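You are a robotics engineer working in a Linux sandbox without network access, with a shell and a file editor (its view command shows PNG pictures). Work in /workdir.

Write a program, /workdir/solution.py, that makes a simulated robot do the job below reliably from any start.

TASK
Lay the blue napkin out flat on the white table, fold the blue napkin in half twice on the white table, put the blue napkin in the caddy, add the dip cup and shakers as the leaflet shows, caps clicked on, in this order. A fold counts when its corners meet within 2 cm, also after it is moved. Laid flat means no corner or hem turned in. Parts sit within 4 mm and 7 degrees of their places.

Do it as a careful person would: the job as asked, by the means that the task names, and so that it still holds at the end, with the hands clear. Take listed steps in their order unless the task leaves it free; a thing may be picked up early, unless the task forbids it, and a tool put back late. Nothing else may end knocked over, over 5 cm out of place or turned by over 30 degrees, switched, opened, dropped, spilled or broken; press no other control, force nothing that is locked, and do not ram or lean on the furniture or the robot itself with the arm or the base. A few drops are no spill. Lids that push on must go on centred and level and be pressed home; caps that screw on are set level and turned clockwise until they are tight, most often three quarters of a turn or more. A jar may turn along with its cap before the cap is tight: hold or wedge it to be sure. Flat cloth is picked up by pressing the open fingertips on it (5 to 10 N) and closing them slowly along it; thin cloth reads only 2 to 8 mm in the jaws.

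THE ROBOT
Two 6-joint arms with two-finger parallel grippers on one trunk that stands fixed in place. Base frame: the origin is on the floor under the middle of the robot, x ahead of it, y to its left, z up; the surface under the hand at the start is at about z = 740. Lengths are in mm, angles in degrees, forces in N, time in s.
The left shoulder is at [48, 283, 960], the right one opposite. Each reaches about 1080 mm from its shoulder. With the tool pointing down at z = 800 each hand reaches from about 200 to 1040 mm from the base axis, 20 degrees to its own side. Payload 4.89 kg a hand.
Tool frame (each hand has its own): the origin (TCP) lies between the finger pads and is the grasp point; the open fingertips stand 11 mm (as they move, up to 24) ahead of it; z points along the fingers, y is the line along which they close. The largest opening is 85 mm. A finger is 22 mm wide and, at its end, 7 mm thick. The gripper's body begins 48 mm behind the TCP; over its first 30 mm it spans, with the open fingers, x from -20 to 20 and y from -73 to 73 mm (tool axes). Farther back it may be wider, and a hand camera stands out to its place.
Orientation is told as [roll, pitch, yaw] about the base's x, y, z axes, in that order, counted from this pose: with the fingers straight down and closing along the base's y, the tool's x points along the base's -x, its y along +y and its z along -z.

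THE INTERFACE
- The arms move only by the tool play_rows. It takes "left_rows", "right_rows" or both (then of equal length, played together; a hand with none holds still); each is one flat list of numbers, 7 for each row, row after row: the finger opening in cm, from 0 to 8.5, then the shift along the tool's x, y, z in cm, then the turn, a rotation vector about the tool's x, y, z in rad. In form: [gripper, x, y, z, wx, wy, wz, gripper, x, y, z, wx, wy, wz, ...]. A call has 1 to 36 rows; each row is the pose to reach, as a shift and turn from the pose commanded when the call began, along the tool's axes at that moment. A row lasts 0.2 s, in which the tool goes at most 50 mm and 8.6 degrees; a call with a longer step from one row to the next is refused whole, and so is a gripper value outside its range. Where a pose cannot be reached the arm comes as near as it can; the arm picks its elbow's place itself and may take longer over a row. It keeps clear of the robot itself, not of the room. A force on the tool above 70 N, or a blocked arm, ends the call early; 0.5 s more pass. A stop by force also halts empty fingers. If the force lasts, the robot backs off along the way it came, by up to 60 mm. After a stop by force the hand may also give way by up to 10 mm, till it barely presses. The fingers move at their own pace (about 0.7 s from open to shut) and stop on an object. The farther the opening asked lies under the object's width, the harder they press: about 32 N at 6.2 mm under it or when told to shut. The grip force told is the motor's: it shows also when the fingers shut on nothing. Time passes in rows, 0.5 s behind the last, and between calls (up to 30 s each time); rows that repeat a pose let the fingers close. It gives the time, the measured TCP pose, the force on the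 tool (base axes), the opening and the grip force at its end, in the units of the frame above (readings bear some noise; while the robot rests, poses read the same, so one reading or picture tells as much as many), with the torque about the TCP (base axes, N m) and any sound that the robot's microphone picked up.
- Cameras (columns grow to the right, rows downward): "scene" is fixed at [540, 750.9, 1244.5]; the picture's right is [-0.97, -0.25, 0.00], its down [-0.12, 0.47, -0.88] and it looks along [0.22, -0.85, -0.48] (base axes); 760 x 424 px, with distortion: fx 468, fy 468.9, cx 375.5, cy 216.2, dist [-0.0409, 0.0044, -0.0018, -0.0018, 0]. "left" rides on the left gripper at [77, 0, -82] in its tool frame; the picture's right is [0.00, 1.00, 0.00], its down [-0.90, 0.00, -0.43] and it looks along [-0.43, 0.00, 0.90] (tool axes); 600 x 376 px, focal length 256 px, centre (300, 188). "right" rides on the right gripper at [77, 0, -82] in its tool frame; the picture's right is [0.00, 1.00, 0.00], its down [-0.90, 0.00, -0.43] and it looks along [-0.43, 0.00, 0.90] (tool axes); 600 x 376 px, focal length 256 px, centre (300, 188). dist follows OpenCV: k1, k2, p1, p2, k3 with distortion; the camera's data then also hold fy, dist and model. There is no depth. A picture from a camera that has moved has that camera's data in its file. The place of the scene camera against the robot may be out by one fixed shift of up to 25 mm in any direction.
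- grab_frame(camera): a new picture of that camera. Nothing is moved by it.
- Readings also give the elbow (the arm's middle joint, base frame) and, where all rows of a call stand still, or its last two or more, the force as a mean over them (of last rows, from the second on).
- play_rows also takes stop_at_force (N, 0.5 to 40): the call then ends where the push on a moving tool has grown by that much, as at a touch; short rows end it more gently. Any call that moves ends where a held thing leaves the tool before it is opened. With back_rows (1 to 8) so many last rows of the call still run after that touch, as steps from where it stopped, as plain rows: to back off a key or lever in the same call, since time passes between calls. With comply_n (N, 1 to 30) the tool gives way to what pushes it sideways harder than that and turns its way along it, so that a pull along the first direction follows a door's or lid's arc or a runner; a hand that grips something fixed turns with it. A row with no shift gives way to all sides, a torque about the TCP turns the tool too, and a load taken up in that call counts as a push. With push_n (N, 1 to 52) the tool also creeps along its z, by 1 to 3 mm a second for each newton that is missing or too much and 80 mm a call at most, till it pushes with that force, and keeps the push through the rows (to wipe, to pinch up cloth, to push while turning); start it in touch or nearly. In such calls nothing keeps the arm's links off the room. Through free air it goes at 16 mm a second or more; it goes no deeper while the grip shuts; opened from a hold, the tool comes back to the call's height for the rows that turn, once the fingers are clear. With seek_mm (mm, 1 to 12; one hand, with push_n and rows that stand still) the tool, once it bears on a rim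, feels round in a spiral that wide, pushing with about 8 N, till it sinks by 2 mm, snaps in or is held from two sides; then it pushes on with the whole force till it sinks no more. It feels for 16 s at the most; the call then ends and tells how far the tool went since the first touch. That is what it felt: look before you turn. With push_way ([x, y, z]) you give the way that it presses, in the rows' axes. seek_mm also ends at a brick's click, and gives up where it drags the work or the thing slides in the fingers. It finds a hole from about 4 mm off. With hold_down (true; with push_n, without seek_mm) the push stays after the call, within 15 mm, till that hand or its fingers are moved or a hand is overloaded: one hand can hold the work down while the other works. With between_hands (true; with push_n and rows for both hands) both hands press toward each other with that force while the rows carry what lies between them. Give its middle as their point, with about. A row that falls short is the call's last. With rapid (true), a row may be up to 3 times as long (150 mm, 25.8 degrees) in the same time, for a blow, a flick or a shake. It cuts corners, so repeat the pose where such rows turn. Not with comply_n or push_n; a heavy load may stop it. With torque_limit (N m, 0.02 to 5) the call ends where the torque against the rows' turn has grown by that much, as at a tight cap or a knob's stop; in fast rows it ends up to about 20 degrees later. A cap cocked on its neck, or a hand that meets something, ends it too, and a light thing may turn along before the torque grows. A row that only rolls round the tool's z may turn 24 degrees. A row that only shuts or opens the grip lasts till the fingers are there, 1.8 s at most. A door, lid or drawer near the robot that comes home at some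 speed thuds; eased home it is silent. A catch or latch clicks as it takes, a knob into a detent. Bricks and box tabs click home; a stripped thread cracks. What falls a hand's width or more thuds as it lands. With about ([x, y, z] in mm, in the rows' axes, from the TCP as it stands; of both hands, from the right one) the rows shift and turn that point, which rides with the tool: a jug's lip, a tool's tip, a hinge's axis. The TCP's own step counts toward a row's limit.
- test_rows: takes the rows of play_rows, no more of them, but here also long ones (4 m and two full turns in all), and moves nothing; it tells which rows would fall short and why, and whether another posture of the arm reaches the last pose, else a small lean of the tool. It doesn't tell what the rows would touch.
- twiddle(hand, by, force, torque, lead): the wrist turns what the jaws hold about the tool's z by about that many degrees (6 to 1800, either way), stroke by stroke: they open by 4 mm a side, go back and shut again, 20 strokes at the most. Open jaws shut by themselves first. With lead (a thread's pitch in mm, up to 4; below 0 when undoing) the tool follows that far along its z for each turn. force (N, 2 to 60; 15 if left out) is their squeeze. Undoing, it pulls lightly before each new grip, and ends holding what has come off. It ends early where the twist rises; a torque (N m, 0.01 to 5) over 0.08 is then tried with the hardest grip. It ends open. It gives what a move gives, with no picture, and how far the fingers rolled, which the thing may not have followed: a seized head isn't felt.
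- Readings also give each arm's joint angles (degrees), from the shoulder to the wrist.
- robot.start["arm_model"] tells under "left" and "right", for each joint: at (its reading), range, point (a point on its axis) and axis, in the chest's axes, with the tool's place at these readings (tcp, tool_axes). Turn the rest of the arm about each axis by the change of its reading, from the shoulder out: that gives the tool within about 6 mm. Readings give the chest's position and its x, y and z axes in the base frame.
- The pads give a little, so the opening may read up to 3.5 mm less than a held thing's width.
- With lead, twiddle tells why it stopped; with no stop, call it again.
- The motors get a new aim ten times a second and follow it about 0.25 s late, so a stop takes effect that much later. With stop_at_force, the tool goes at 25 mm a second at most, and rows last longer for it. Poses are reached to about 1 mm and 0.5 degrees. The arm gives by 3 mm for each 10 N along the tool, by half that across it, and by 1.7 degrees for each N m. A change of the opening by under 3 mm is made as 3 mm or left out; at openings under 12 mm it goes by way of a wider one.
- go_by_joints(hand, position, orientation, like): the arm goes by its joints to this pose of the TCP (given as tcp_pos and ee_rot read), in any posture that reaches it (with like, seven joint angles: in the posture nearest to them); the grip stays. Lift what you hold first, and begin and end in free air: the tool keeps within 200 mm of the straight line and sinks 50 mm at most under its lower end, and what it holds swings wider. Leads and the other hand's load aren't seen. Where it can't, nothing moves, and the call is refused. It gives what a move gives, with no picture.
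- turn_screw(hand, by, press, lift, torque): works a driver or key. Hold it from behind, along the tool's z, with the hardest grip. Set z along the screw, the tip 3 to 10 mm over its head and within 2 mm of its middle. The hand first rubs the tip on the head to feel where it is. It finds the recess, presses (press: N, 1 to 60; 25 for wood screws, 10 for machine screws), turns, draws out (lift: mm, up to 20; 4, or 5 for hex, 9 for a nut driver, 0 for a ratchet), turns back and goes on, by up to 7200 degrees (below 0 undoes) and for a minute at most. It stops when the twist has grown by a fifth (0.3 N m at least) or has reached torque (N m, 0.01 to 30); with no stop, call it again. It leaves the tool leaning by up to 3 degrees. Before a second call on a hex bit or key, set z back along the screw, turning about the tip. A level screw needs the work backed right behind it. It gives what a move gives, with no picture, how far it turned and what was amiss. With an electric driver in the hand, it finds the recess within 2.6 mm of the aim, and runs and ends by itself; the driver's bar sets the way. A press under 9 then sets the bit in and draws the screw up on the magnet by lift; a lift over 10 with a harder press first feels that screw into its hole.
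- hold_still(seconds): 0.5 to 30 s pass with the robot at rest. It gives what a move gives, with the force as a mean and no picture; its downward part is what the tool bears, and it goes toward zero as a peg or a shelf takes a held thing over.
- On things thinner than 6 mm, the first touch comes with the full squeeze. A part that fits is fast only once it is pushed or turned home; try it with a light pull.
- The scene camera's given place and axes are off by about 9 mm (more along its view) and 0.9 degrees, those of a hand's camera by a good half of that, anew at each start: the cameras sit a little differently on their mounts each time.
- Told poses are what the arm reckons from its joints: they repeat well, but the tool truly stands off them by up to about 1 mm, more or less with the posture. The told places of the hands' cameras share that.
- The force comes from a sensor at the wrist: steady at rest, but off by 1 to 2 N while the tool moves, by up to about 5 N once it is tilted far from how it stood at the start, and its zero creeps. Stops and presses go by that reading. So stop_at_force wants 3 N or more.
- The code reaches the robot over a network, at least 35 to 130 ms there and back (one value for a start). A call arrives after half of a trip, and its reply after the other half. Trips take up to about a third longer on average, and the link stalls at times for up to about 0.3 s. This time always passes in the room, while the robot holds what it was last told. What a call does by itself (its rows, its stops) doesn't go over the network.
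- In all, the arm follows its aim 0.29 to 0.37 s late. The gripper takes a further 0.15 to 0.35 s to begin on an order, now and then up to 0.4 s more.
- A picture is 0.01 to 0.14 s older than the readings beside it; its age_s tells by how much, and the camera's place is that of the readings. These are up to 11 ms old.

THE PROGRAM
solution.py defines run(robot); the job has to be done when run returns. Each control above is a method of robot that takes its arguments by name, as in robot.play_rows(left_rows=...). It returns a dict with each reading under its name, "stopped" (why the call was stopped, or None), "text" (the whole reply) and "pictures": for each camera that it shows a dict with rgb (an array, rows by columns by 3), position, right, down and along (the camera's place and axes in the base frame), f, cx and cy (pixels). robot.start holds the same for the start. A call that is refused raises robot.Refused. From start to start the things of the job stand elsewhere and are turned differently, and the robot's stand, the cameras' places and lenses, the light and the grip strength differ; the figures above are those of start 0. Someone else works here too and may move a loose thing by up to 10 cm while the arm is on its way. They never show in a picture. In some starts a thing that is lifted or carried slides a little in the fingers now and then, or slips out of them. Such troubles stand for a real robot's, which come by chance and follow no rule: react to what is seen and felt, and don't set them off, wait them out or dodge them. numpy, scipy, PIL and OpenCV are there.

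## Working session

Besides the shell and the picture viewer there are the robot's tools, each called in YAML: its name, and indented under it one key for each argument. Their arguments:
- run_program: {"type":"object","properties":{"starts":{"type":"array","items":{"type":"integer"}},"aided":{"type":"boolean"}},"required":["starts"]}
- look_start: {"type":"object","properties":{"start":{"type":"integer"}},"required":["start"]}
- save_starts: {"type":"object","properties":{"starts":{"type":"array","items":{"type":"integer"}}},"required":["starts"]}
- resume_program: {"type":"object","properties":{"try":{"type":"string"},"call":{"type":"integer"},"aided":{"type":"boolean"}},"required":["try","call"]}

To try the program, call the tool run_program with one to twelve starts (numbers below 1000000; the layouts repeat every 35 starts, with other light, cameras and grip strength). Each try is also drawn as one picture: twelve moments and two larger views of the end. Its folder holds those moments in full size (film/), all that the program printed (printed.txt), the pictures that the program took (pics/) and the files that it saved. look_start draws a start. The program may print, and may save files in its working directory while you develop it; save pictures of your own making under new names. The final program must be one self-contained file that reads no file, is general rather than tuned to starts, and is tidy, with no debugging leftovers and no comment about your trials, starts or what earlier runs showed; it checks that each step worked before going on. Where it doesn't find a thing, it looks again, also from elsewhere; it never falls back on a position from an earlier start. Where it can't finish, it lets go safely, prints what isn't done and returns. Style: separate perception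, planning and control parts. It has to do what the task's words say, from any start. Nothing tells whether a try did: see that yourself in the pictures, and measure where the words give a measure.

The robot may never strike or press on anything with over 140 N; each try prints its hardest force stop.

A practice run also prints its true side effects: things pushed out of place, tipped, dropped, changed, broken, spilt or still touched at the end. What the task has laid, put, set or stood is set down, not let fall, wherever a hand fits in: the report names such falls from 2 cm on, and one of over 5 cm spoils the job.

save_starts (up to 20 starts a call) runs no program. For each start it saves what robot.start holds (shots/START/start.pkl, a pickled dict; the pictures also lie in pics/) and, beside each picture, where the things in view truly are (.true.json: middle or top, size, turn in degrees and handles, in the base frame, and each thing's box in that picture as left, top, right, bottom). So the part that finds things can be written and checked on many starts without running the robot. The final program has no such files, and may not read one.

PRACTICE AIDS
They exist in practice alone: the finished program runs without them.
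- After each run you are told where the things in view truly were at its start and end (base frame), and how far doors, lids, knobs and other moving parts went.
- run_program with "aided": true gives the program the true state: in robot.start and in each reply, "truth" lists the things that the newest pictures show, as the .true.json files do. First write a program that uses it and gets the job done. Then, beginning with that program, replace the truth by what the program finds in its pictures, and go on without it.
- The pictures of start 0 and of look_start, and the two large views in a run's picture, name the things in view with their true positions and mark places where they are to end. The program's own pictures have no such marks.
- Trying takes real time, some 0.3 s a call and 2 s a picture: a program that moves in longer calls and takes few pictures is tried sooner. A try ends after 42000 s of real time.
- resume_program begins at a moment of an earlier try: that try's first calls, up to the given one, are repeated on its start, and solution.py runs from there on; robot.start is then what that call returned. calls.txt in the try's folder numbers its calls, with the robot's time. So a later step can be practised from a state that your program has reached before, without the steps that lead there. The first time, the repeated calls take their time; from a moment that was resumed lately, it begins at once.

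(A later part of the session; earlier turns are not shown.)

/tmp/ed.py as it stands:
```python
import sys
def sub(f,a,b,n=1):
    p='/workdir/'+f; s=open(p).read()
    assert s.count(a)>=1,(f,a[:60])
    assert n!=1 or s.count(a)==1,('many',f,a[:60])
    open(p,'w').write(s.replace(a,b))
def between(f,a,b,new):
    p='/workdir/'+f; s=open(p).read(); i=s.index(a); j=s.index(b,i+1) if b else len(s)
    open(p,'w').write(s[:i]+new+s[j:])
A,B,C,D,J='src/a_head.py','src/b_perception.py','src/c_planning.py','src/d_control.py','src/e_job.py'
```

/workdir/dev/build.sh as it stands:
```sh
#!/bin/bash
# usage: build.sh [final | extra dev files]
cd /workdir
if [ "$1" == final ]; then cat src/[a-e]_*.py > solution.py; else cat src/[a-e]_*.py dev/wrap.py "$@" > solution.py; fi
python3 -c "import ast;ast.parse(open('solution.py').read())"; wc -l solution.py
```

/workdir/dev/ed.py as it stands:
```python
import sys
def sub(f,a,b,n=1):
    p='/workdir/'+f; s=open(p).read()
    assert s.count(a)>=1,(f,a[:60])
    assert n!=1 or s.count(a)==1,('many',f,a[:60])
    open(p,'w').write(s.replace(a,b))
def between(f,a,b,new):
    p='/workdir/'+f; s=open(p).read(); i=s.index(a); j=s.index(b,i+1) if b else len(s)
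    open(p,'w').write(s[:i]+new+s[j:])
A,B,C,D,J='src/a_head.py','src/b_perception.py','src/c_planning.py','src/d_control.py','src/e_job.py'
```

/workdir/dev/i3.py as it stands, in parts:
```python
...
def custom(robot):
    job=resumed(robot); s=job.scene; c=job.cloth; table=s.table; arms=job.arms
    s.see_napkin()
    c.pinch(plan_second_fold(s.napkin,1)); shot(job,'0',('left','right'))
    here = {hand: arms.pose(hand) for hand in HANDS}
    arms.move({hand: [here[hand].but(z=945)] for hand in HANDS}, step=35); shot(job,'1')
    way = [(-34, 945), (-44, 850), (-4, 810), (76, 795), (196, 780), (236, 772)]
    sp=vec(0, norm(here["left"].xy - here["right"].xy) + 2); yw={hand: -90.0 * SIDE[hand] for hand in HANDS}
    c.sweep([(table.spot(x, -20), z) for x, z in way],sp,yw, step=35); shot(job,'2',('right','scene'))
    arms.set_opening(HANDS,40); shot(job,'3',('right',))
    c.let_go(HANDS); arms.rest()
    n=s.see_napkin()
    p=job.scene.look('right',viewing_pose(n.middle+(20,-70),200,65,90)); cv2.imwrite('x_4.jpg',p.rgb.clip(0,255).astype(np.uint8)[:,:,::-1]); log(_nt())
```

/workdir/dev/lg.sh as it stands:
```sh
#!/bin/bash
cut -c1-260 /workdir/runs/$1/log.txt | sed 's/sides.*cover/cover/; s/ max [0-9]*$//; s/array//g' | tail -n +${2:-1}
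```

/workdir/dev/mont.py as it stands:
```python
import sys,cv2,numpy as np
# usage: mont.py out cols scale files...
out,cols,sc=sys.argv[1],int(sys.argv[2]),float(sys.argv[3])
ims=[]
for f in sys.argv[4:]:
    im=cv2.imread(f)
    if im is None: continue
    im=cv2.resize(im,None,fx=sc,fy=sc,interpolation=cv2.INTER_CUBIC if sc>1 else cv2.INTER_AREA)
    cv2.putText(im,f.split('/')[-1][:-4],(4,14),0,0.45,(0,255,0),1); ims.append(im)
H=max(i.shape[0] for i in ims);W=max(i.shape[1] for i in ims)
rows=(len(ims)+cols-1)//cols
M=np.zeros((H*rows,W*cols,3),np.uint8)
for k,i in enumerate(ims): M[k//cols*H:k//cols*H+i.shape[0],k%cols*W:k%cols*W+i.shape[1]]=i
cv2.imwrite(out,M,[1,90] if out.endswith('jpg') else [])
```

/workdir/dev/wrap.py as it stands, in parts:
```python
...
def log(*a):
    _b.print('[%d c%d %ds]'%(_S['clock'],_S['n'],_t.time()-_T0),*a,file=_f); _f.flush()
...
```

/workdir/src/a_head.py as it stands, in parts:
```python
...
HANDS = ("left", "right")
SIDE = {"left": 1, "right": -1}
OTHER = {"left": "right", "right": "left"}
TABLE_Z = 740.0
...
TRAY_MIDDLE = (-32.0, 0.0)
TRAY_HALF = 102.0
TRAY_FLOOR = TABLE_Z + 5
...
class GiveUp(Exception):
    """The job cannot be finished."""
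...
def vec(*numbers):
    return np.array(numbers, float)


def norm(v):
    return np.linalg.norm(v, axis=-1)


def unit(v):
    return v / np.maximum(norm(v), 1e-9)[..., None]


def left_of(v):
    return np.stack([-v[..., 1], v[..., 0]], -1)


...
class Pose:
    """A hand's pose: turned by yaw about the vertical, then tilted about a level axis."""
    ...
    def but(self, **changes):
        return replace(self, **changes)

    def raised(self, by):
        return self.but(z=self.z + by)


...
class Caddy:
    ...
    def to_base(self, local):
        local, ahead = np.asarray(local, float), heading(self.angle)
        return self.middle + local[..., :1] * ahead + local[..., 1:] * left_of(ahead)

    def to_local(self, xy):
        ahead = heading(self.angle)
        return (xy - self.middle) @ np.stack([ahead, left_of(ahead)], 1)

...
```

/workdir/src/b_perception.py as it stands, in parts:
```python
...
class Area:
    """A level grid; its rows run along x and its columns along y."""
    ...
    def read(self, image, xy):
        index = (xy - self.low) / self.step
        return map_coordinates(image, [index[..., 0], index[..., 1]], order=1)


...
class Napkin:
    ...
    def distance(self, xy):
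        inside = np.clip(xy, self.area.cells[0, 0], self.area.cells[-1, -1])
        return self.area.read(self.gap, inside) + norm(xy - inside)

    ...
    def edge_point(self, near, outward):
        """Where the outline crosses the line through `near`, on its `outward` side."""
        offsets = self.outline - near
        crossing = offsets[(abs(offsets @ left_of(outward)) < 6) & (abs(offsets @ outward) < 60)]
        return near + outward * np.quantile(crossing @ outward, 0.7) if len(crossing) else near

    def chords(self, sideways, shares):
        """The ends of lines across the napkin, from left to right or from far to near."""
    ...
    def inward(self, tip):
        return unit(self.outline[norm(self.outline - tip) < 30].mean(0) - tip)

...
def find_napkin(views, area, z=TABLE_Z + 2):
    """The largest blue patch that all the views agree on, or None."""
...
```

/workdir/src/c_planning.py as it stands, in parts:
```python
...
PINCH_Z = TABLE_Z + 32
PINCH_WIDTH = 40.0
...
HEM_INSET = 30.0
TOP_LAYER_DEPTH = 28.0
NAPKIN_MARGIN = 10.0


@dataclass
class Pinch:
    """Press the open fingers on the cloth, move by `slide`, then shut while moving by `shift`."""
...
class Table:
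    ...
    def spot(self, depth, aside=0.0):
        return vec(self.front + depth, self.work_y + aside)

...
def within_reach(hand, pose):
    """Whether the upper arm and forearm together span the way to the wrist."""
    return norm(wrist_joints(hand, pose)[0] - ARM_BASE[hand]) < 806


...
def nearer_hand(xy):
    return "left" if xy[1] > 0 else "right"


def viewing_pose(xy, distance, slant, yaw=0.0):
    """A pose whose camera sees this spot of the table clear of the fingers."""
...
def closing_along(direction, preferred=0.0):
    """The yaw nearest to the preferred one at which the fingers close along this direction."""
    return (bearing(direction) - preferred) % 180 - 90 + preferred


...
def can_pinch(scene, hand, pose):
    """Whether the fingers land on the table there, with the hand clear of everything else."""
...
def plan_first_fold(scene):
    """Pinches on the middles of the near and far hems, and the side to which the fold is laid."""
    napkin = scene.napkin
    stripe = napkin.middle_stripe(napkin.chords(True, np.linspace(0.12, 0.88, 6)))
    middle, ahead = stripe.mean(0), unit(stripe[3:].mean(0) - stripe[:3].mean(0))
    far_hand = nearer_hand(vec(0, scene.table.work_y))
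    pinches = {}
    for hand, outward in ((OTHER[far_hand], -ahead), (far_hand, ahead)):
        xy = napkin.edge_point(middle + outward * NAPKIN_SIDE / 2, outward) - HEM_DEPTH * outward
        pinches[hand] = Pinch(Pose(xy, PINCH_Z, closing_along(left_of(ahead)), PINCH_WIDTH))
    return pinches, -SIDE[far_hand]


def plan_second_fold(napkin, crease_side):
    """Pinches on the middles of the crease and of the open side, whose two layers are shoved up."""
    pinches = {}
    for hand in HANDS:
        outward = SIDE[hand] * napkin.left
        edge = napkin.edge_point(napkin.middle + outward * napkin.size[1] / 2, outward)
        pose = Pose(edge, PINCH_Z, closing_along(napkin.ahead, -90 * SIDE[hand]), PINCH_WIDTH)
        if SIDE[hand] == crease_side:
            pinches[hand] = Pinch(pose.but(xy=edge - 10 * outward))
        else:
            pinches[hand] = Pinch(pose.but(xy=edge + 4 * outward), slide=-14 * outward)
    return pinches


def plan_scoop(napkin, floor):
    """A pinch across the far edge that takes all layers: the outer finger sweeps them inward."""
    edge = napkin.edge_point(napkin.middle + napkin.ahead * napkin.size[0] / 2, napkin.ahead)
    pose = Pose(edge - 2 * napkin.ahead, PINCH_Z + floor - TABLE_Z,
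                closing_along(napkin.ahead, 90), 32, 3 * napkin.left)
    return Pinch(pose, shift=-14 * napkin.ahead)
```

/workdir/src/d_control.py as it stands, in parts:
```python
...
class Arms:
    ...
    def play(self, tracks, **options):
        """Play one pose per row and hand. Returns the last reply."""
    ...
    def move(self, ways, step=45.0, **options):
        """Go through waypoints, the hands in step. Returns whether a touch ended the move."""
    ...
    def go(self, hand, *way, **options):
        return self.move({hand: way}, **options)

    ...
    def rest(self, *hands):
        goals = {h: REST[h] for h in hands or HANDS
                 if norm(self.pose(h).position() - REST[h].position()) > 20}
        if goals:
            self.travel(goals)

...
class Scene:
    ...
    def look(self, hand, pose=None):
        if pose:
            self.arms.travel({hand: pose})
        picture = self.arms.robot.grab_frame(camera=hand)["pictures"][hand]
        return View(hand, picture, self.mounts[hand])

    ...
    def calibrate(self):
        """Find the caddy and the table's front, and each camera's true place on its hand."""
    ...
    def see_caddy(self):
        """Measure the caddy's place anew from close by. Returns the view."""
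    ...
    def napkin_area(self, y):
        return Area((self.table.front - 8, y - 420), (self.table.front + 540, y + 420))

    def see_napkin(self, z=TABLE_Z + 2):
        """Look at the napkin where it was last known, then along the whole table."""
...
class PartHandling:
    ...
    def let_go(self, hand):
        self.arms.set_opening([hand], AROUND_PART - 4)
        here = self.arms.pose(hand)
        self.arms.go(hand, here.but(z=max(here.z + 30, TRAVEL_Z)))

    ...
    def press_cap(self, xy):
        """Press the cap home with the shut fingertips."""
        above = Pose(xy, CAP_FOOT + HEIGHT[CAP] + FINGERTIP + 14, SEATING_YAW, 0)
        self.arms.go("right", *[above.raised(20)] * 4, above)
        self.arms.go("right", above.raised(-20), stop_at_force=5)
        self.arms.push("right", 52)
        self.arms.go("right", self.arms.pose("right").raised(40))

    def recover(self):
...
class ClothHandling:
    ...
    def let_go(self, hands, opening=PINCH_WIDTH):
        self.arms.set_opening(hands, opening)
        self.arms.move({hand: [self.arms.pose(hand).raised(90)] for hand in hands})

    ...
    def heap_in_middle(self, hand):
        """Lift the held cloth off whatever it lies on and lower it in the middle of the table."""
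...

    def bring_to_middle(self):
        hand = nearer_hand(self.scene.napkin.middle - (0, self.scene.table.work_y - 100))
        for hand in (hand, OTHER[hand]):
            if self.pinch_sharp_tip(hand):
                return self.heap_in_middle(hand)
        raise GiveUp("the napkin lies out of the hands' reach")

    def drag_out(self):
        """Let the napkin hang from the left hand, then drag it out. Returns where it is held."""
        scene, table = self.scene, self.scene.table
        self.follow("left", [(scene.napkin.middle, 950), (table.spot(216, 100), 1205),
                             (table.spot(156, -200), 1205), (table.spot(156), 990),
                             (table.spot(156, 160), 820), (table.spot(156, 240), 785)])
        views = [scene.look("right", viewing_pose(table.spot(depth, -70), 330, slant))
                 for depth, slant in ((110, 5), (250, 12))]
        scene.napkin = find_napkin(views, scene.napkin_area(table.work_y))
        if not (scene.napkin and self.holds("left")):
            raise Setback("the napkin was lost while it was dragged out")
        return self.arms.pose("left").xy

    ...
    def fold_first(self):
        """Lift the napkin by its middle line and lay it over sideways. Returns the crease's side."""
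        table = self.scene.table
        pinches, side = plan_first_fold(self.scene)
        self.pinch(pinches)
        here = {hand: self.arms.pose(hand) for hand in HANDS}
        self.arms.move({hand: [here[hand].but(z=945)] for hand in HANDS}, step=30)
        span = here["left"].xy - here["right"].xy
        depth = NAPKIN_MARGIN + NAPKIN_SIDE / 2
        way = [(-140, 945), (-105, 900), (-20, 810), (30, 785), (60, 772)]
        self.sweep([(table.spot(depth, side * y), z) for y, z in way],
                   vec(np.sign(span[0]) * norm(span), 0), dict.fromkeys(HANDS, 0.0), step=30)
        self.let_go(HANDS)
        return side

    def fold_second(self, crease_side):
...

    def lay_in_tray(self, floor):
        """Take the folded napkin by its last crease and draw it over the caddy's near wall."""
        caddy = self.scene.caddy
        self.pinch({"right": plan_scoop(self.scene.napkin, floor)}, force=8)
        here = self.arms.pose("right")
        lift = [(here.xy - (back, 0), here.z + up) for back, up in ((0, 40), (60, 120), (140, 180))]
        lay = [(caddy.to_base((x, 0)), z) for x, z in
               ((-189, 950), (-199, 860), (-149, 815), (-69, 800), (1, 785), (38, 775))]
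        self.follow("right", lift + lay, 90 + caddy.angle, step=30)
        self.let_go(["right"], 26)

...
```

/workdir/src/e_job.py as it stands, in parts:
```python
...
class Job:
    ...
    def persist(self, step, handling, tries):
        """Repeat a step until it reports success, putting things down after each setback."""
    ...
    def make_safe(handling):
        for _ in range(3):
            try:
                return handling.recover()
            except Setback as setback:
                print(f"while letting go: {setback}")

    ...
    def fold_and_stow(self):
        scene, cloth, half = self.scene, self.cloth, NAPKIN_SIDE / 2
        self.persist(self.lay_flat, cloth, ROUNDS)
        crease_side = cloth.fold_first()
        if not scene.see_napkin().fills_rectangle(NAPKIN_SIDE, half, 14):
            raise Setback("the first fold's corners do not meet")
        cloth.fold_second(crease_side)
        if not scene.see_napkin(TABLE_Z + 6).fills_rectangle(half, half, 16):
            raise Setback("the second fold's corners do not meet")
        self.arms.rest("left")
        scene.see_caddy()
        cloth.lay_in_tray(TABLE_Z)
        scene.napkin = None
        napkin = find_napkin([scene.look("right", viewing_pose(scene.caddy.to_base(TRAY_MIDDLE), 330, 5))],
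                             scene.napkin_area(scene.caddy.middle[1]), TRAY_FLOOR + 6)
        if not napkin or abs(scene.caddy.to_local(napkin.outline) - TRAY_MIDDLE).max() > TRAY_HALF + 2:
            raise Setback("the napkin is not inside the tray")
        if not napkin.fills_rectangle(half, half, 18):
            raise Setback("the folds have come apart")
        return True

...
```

View /workdir/dev/a.jpg

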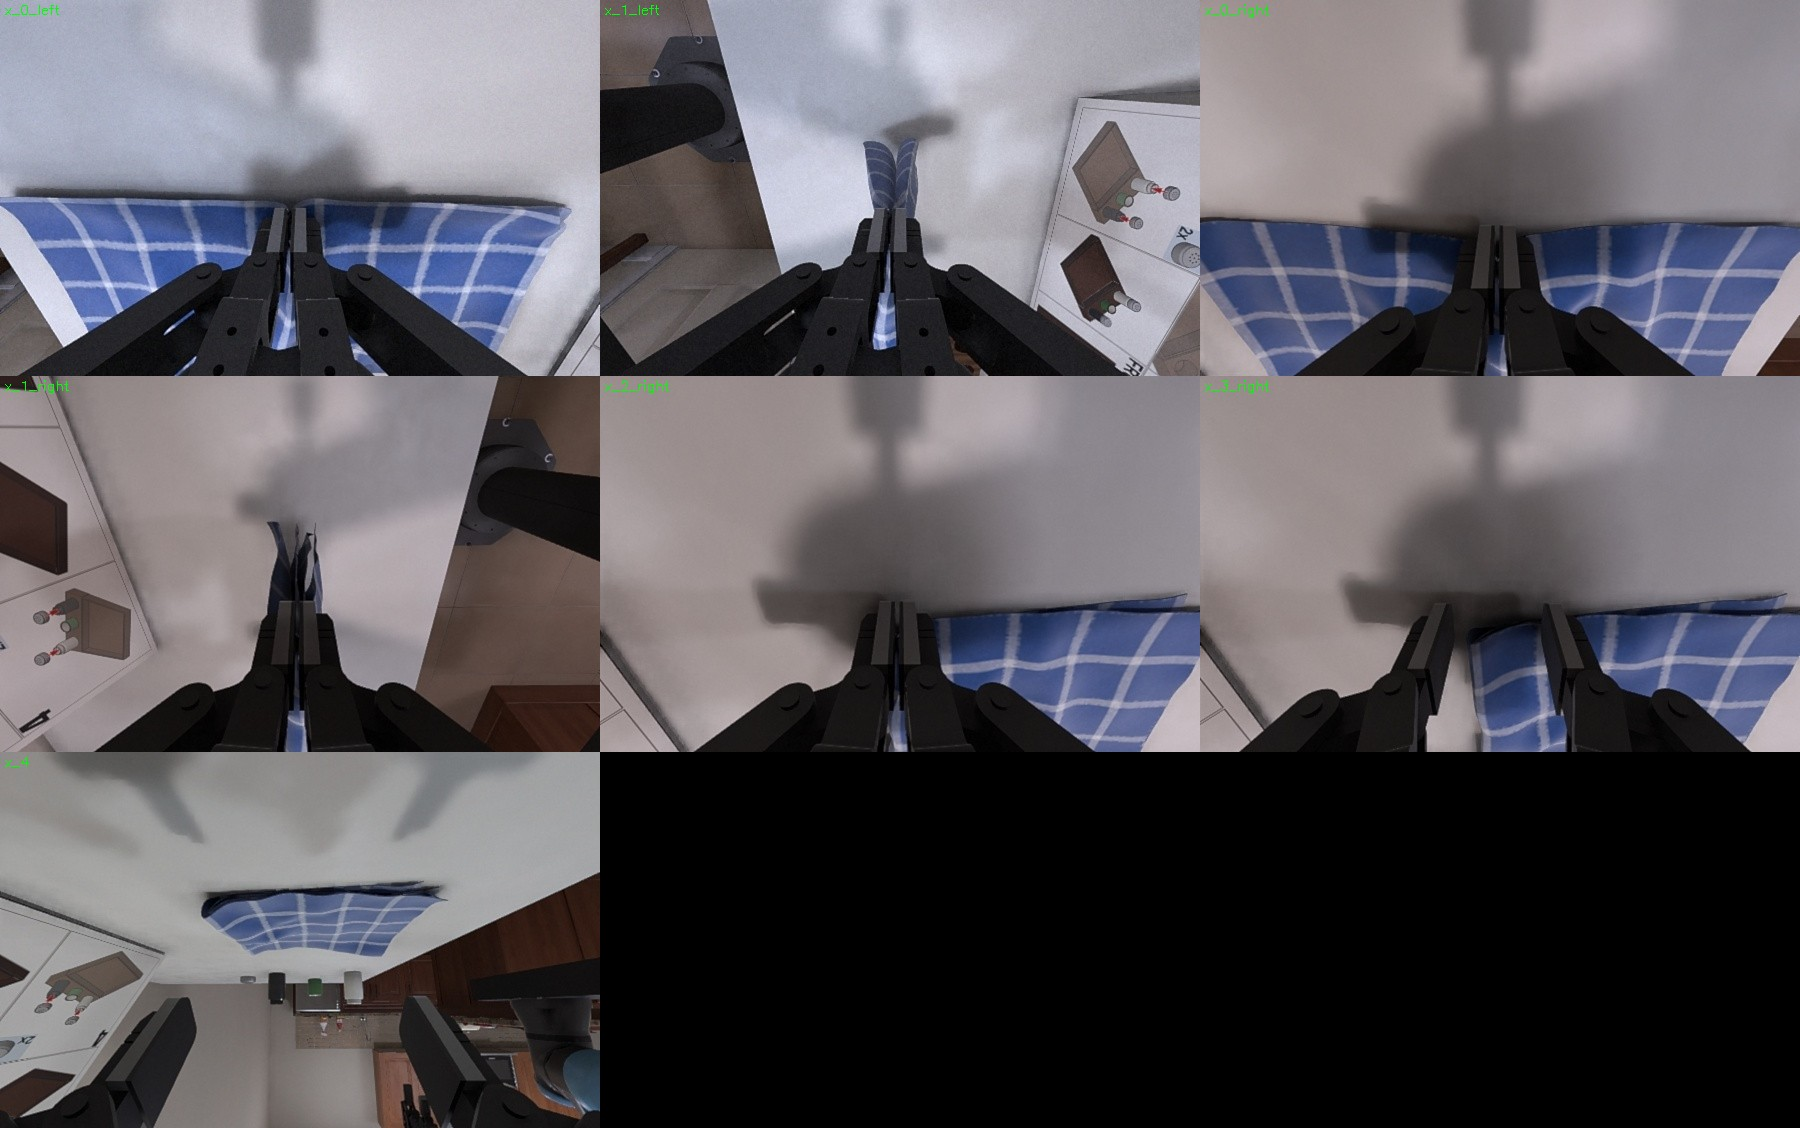

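```bash
cd /workdir && dev/lg.sh 031_start101 | grep -A22 'lay_by_hem' | cut -c1-200 | grep -v "napkin \[" ; for s in 107 108 110 111 114; do echo == $s; dev/lg.sh 031_start$s | grep -B2 -A3 -E 'not in the fingers|did not go in' | cut -c1-190; done; echo; dev/lg.sh 031_start103 | tail -22 | cut -c1-170
```

```text
[230 c114 358s] lay_by_hem
[244 c120 367s]    marks far [36 35 32 31 28 25] near [-2  1  0  0 -3 -3] left [3 3 5 7] right [2 3 3 2] corners [22 14  1  1]
[254 c124 382s] wipe ('left', ([551.1, -13.6]), ([548. , -13.6]), 0) ('right', ([ 566.9, -239.7]), ([ 548. , -239.7]), 0)
[266 c130 389s]    marks far [33 31 31 32 32 29] near [-2 -1  0  0 -1 -1] left [4 3 3 5] right [3 3 4 3] corners [20 17  1  3]
[276 c134 406s] wipe ('right', ([ 776.3, -265.7]), ([ 810.3, -265.4]), 90) ('left', ([772. ,   0.9]), ([809.9,   3.1]), -87)
[290 c140 414s]    marks far [15  9  4  2  7 13] near [-3 -2  0  0 -1 -1] left [3 2 4 6] right [3 5 3 1] corners [ 9 11  1  2]
[300 c144 430s] wipe ('left', ([576.3, -14.7]), ([548.1, -14.7]), 0) ('right', ([ 580.1, -240.9]), ([ 548.1, -240.9]), 0)
[312 c150 437s]    marks far [10  3  0  1  5 10] near [-1 -1 -1 -1 -2 -1] left [4 3 3 6] right [3 4 4 0] corners [ 5 11  1  2]
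[324 c154 454s] wipe ('left', ([821.2,  17.7]), ([817.1,  13.4]), -44) ('right', ([ 811.9, -270.7]), ([ 809.9, -270.7]), 90)
[338 c160 462s]    marks far [30 19  9  4  3  2] near [-1 -1  2  0 -2 -1] left [4 4 2 3] right [1 1 1 3] corners [22 -2  1  3]
[348 c164 477s] wipe ('right', ([ 808.9, -250.6]), ([ 817.1, -259.9]), 42)
[357 c169 484s]    marks far [6 1 1 2 3 4] near [-1 -1 -1 -2 -2 -1] left [4 4 2 3] right [ 3  4  3 -1] corners [0 0 2 3]
[368 c172 508s] >> trying again: the right hand pinched no cloth
[383 c178 543s] recover
[383 c178 543s] >> NAPKIN FAILED 1 tries were not enough for the napkin folded in the caddy
[392 c183 549s] >> done: the napkin folded in the caddy
== 107
[590 c271 967s] see_caddy [ 689.9 -364.8] 0.24
[598 c274 972s] pinpoint pepper shaker [674.  -95.2] err[0.  1.8] z775 tilt0
[607 c280 977s] >> trying again: the pepper shaker is not in the fingers
[642 c307 1018s] see_parts True 571.1694861164383 [('dip', 797, -363), ('sal', 798, -290), ('sha', 765, 302), ('sha', 680, 334), ('pep', 772, -82)]
[656 c309 1025s] see_caddy [ 689.9 -364.8] 0.22
[663 c312 1030s] pinpoint pepper shaker [773.7 -80.1] err[-0.3  2.9] z775 tilt0
== 108
[469 c220 817s] see_caddy [ 689.9 -414.8] 0.14
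[476 c223 822s] pinpoint dip cup [ 679.9 -146.6] err[0.9 0.4] z762 tilt0
[485 c229 827s] >> trying again: the dip cup is not in the fingers
[506 c244 844s] see_parts True 519.1251812026103 [('pep', 548, 412), ('sha', 573, 267), ('dip', 604, -80), ('sha', 669, 268), ('sal', 842, 277)]
[512 c246 848s] see_caddy [ 690. -415.] 0.12
[518 c249 851s] pinpoint dip cup [608.1 -79.1] err[ 1.1 -0.1] z762 tilt0
== 110
[468 c220 876s] see_parts True 517.4731237710746 [('sha', 744, 318), ('dip', 559, 399), ('sal', 583, 295), ('pep', 655, 399), ('sha', 666, 300)]
[475 c222 879s] pinpoint dip cup [558.2 400. ] err[-2.8 -1. ] z762 tilt0
[483 c228 884s] >> trying again: the dip cup is not in the fingers
[499 c242 898s] see_parts True 517.4731237710746 [('dip', 612, 443), ('sha', 744, 318), ('pep', 656, 399), ('sal', 583, 295), ('sha', 666, 300)]
[505 c244 902s] pinpoint dip cup [612.  445.5] err[-2.  -0.5] z762 tilt0
[523 c251 915s] set_down left dip cup [ 672.4 -146.5] -45 err[-0.6  0.5] z762 tilt0
== 111
[595 c279 875s] see_caddy [ 688.5 -365.9] -0.33
[600 c281 878s] pinpoint shaker cap [546.8 329.2] err[0.8 0.2] z748 tilt0
[610 c287 883s] >> trying again: the shaker cap is not in the fingers
[631 c302 900s] see_parts True 568.2408356129098 [('dip', 797, -366), ('sal', 797, -291), ('pep', 796, -440), ('sha', 761, 431), ('sha', 567, 270)]
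[637 c304 903s] see_caddy [ 688.9 -365.7] -0.34
[644 c307 907s] pinpoint shaker cap [567.5 269.1] err[0.5 0.1] z748 tilt0
== 114
[590 c280 869s] see_caddy [ 688.6 -366.2] -0.24
[598 c283 873s] pinpoint salt shaker [ 672.8 -100.2] err[ 0.8 -1.2] z775 tilt0
[607 c289 878s] >> trying again: the salt shaker is not in the fingers
[626 c304 893s] see_parts True 568.5018265727836 [('dip', 797, -366), ('sha', 749, 438), ('sha', 697, 353), ('pep', 586, 371), ('sal', 703, -24)]
[632 c306 897s] see_caddy [ 688.6 -366.4] -0.24
[638 c309 900s] pinpoint salt shaker [705.8 -25.7] err[ 0.8 -1.7] z775 tilt0
--
[792 c378 1026s]    note: play_rows the right tool went since the first touch: [6.0, -3.5, -1.1]
[802 c383 1037s] set_down right shaker cap [671.9 -98.5] 90.0 err[ 0.9 -0.5] z748 tilt0
[802 c383 1037s] >> trying again: the shaker cap did not go in
[833 c408 1077s] see_parts True 568.5018265727836 [('dip', 797, -366), ('sal', 796, -292), ('pep', 796, -441), ('sha', 750, 438), ('sha', 670, -97)]
[846 c410 1084s] see_caddy [ 689. -366.] -0.27
[853 c413 1089s] pinpoint shaker cap [672.1 -98.9] err[ 1.1 -0.9] z748 tilt0

[627 c310 881s] see_caddy [ 689.  -364.6] -0.03
[635 c313 886s] pinpoint shaker cap [674.8 -95.7] err[-0.2  0.3] z748 tilt0
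[652 c320 900s]    note: play_rows the right tool went since the first touch: [0.1, -0.4, -7.7]
[652 c320 900s]    note: play_rows heard: snap
[652 c320 900s]    note: play_rows stopped in row 6 (right hand): it sank and bears again, or is held from two sides; the commanded pose is now the measured one
[654 c322 902s] insert shaker cap err[1.  0.4] z816 tilt0
[658 c324 905s] see_caddy [ 688.8 -364.6] -0.02
[661 c326 907s] pinpoint shaker cap [ 796.7 -290.6] err[0.7 0.4] z816 tilt0
[661 c326 907s] >> done: the cap on the salt shaker
[667 c329 911s] pinpoint shaker cap [549.7 427. ] err[-0.3  1. ] z748 tilt0
[686 c336 926s] set_down left shaker cap [673.7 -96.6] 0 err[-1.3  0.4] z748 tilt0
[689 c338 928s] see_caddy [ 688.8 -364.7] -0.06
[696 c341 933s] pinpoint shaker cap [675.2 -96.2] err[0.2 0.8] z748 tilt0
[717 c352 949s] insert shaker cap err[-0.2  1.2] z817 tilt0
[721 c354 951s] see_caddy [ 688.9 -364.7] -0.0
[724 c356 953s] pinpoint shaker cap [ 797.  -438.6] err[-0.   1.4] z817 tilt0
[728 c358 955s] see_caddy [ 688.8 -364.6] -0.05
[732 c360 958s] pinpoint shaker cap [ 796.8 -438.7] err[-0.2  1.3] z817 tilt0
[737 c363 963s]    note: play_rows heard: snap
[738 c364 964s] >> trying again: a hand fell short of its way
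[741 c366 966s] >> done: the cap on the pepper shaker
[744 c367 967s] END TRUE open 0.25 top 760 K [[574, -441, 746], [576, -444, 753], [573, -446, 755], [572, -436, 745]] near [5, 4, 4, 5]
```

```bash
cd /workdir && python3 dev/mont.py dev/a.jpg 4 0.7 $(ls runs/031_start101/nap_*.jpg | sed -n '4,11p')
```

```text
(no output)
```

View /workdir/dev/a.jpg

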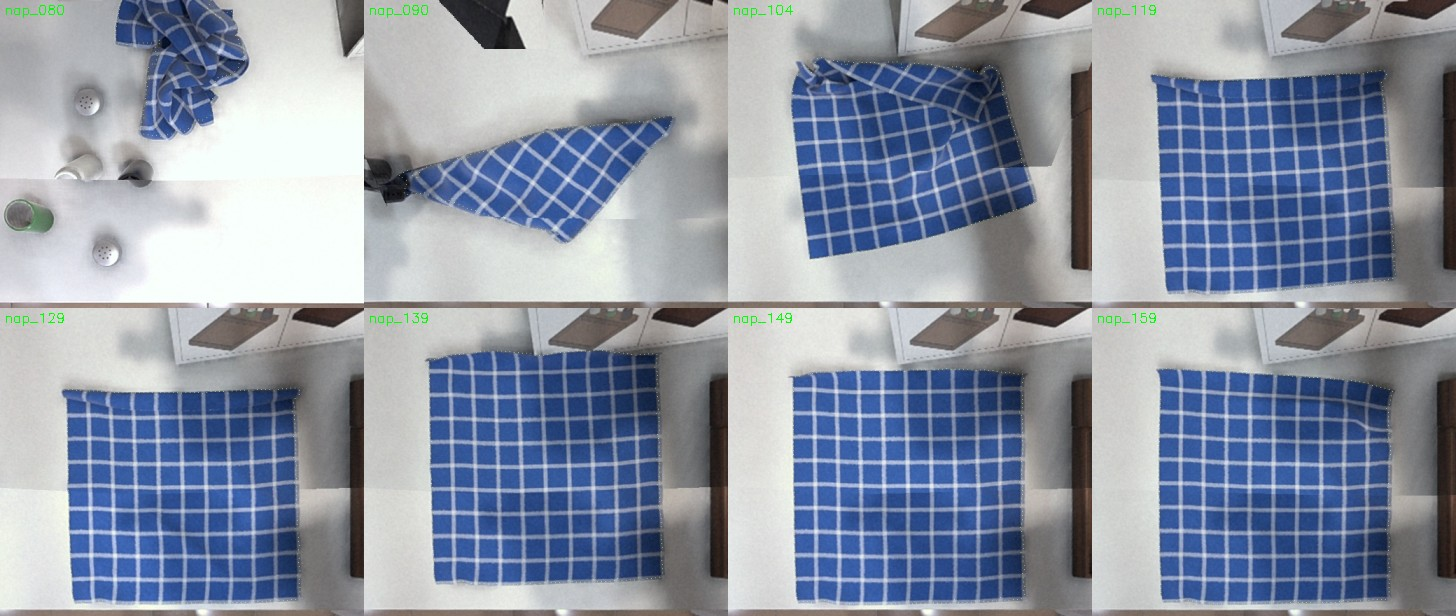

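```bash
cd /workdir && python3 - <<'E'
exec(open('/workdir/dev/ed.py').read())
sub(C,"NAPKIN_MARGIN = 10.0\n","NAPKIN_MARGIN = 10.0\nV = dict(b1=3, path1=1, d2=0, tilt2=0, pinch2=(4, 14), shiftT=0)\n")
sub(C,'''    middle, ahead = stripe.mean(0), unit(stripe[3:].mean(0) - stripe[:3].mean(0))
    far_hand = nearer_hand(vec(0, scene.table.work_y))
''','''    far_hand = nearer_hand(vec(0, scene.table.work_y))
    ahead = unit(stripe[3:].mean(0) - stripe[:3].mean(0))
    middle = stripe.mean(0) + V["b1"] * SIDE[far_hand] * left_of(ahead)
''')
sub(C,'''            pinches[hand] = Pinch(pose.but(xy=edge + 4 * outward), slide=-14 * outward)''',
'''            xy = edge + V["pinch2"][0] * outward - V["d2"] * napkin.ahead
            pinches[hand] = Pinch(pose.but(xy=xy), slide=-V["pinch2"][1] * outward)''')
between(C,"def plan_scoop(napkin, floor):",None,'''def plan_scoop(napkin, crease_side):
    """A pinch across the far edge that takes all layers: the outer finger sweeps them inward."""
    edge = napkin.edge_point(napkin.middle + napkin.ahead * napkin.size[0] / 2
                             - V["shiftT"] * crease_side * napkin.left, napkin.ahead)
    pose = Pose(edge - 2 * napkin.ahead, PINCH_Z, closing_along(napkin.ahead, 90), 32, 3 * napkin.left)
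    return Pinch(pose, shift=-14 * napkin.ahead)


def plan_top_pinch(scene, hand):
    """A pinch with both fingers on the cloth, which takes its top layer alone; None if none fits."""
    napkin, caddy = scene.napkin, scene.caddy
    spots = Area(napkin.middle - 200, napkin.middle + 200, 10).cells.reshape(-1, 2)
    spots = spots[napkin.distance(spots) == 0]
    depths = norm(spots[:, None] - napkin.outline).min(1)
    for xy in spots[np.argsort(abs(depths - 40) + 0.1 * spots[:, 0])]:
        pose = Pose(xy, PINCH_Z + 18, 0.0, PINCH_WIDTH)
        in_tray = abs(caddy.to_local(xy) - TRAY_MIDDLE).max() < TRAY_HALF - 40
        if in_tray and within_reach(hand, pose.raised(150)) or can_pinch(scene, hand, pose):
            return Pinch(pose)
    return None


''')
between(D,"    def bring_to_middle(self):","    def drag_out(self):",'''    def pinch_top_layer(self, hand):
        pinch = plan_top_pinch(self.scene, hand)
        if pinch:
            self.pinch({hand: pinch})
        return pinch is not None

    def bring_to_middle(self, unfolding=False):
        """Heap the napkin in the table's middle. Held by its top layer, a folded one falls open."""
        first = nearer_hand(self.scene.napkin.middle - (0, self.scene.table.work_y - 100))
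        grips = (self.pinch_sharp_tip, self.pinch_top_layer)
        for grip, hand in itertools.product(grips[::-1] if unfolding else grips, (first, OTHER[first])):
            if grip(hand):
                return self.heap_in_middle(hand)
        raise GiveUp("the napkin lies out of the hands' reach")

''')
sub(D,'''        way = [(-140, 945), (-105, 900), (-20, 810), (30, 785), (60, 772)]
''','''        way = [(-140, 945), (-105, 900), (-20, 810), (30, 785), (60, 772)]
        if V["path1"]:
            way = [(-150, 945), (-175, 942)] + [(-185, 940)] * 5 + [(-150, 932), (-70, 897), (5, 825), (50, 787), (80, 772)]
''')
between(D,"        way = [(-34, 945), (-44, 850)","    def lay_in_tray",'''        way = [(-34, 945, 0), (-44, 850, 0), (-4, 810, 0), (76, 795, 0), (170, 780, 1), (210, 772, 1)]
        half_span = norm(here["left"].xy - here["right"].xy) / 2 + 1
        self.arms.move({hand: [Pose(table.spot(x, SIDE[hand] * half_span - 20), z, -90.0 * SIDE[hand], 0,
                                    (0.0, lean * V["tilt2"])) for x, z, lean in way]
                        for hand in HANDS}, step=35)
        self.let_go(HANDS, 32)

''')
sub(D,"def lay_in_tray(self, floor):","def lay_in_tray(self, crease_side):")
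sub(D,"plan_scoop(self.scene.napkin, floor)","plan_scoop(self.scene.napkin, crease_side)")
sub(D,"lay = [(caddy.to_base((x, 0)), z) for","lay = [(caddy.to_base((x, -V[\"shiftT\"] * crease_side)), z) for")
sub(J,"cloth.lay_in_tray(TABLE_Z)","cloth.lay_in_tray(crease_side)")
sub(D,'''        self.arms.go("right", self.arms.pose("right").raised(40))
''','''        self.arms.play({"right": [self.arms.pose("right").raised(up) for up in (20, 40, 60)]})
''')
E
cat > dev/v3.py <<'E'
import json as _js
CYCLES=5
def _K():
    t=_S['truth'].get('blue napkin'); return t and t[0]['own_corners']
def _meas(n): return dict(K=_K(),call=_S['n'],cover=round(n.cover,3),size=n.size.round(1).tolist(),mid=n.middle.round(1).tolist(),across=norm(np.diff(n.chords(True,(.06,.25,.5,.75,.94)),axis=1))[:,0].round(1).tolist(),along=norm(np.diff(n.chords(False,(.1,.5,.9)),axis=1))[:,0].round(1).tolist())
def choose(rng):
    p=lambda *o:o[rng.integers(len(o))]
    return dict(b1=p(2,5),path1=p(0,1,1),d2=p(0,4),tilt2=p(0,25),pinch2=p((4,14),(-2,12),(-4,0)),shiftT=p(0,15),inset=p(30.,50.))
def custom(robot):
    global HEM_INSET
    job=Job(robot); s=job.scene; c=job.cloth; rng=np.random.default_rng(_S['key'])
    job.arms.rest(); s.calibrate(); job.persist(job.clear_work_area,job.parts,8)
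    for k in range(CYCLES):
        V.update(choose(rng)); HEM_INSET=V['inset']; R=dict(V=dict(V)); job.hem_lays=0
        try:
            if k: job.persist(lambda:(s.see_napkin(),c.bring_to_middle(True),True)[2],c,3)
            job.persist(job.lay_flat,c,10); R['flat']=_meas(s.napkin)
            side=c.fold_first(); R['side']=side; R['F1']=_meas(s.see_napkin())
            c.fold_second(side); R['F2']=_meas(s.see_napkin(746))
            if s.napkin.cover<.265:
                job.arms.rest('left'); s.see_caddy(); c.lay_in_tray(side)
                s.napkin=find_napkin([s.look("right", viewing_pose(s.caddy.to_base(TRAY_MIDDLE), 330, 5))],s.napkin_area(s.caddy.middle[1]), TRAY_FLOOR + 6)
                R['T']=_meas(s.napkin); R['caddy']=s.caddy.middle.tolist()
        except (Setback,GiveUp) as e:
            log('>> CYCLE',e); job.make_safe(c)
        open('cycles.jsonl','a').write(_js.dumps(R)+'\n')
E
dev/build.sh dev/v3.py; dev/lg.sh 031_start101 | grep -E "see_caddy|calibrate" | cut -c1-120 | head -3
```

```text
1790 solution.py
[34 c18 23s] calibrate Caddy(middle=([ 689.1, -465.3]), angle=np.float64(-0.07116045632021738)) Table(front=np.float64(5
[433 c206 586s] see_caddy [ 689.  -465.5] -0.14
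[485 c224 642s] see_caddy [ 682.  -465.8] -0.91
```

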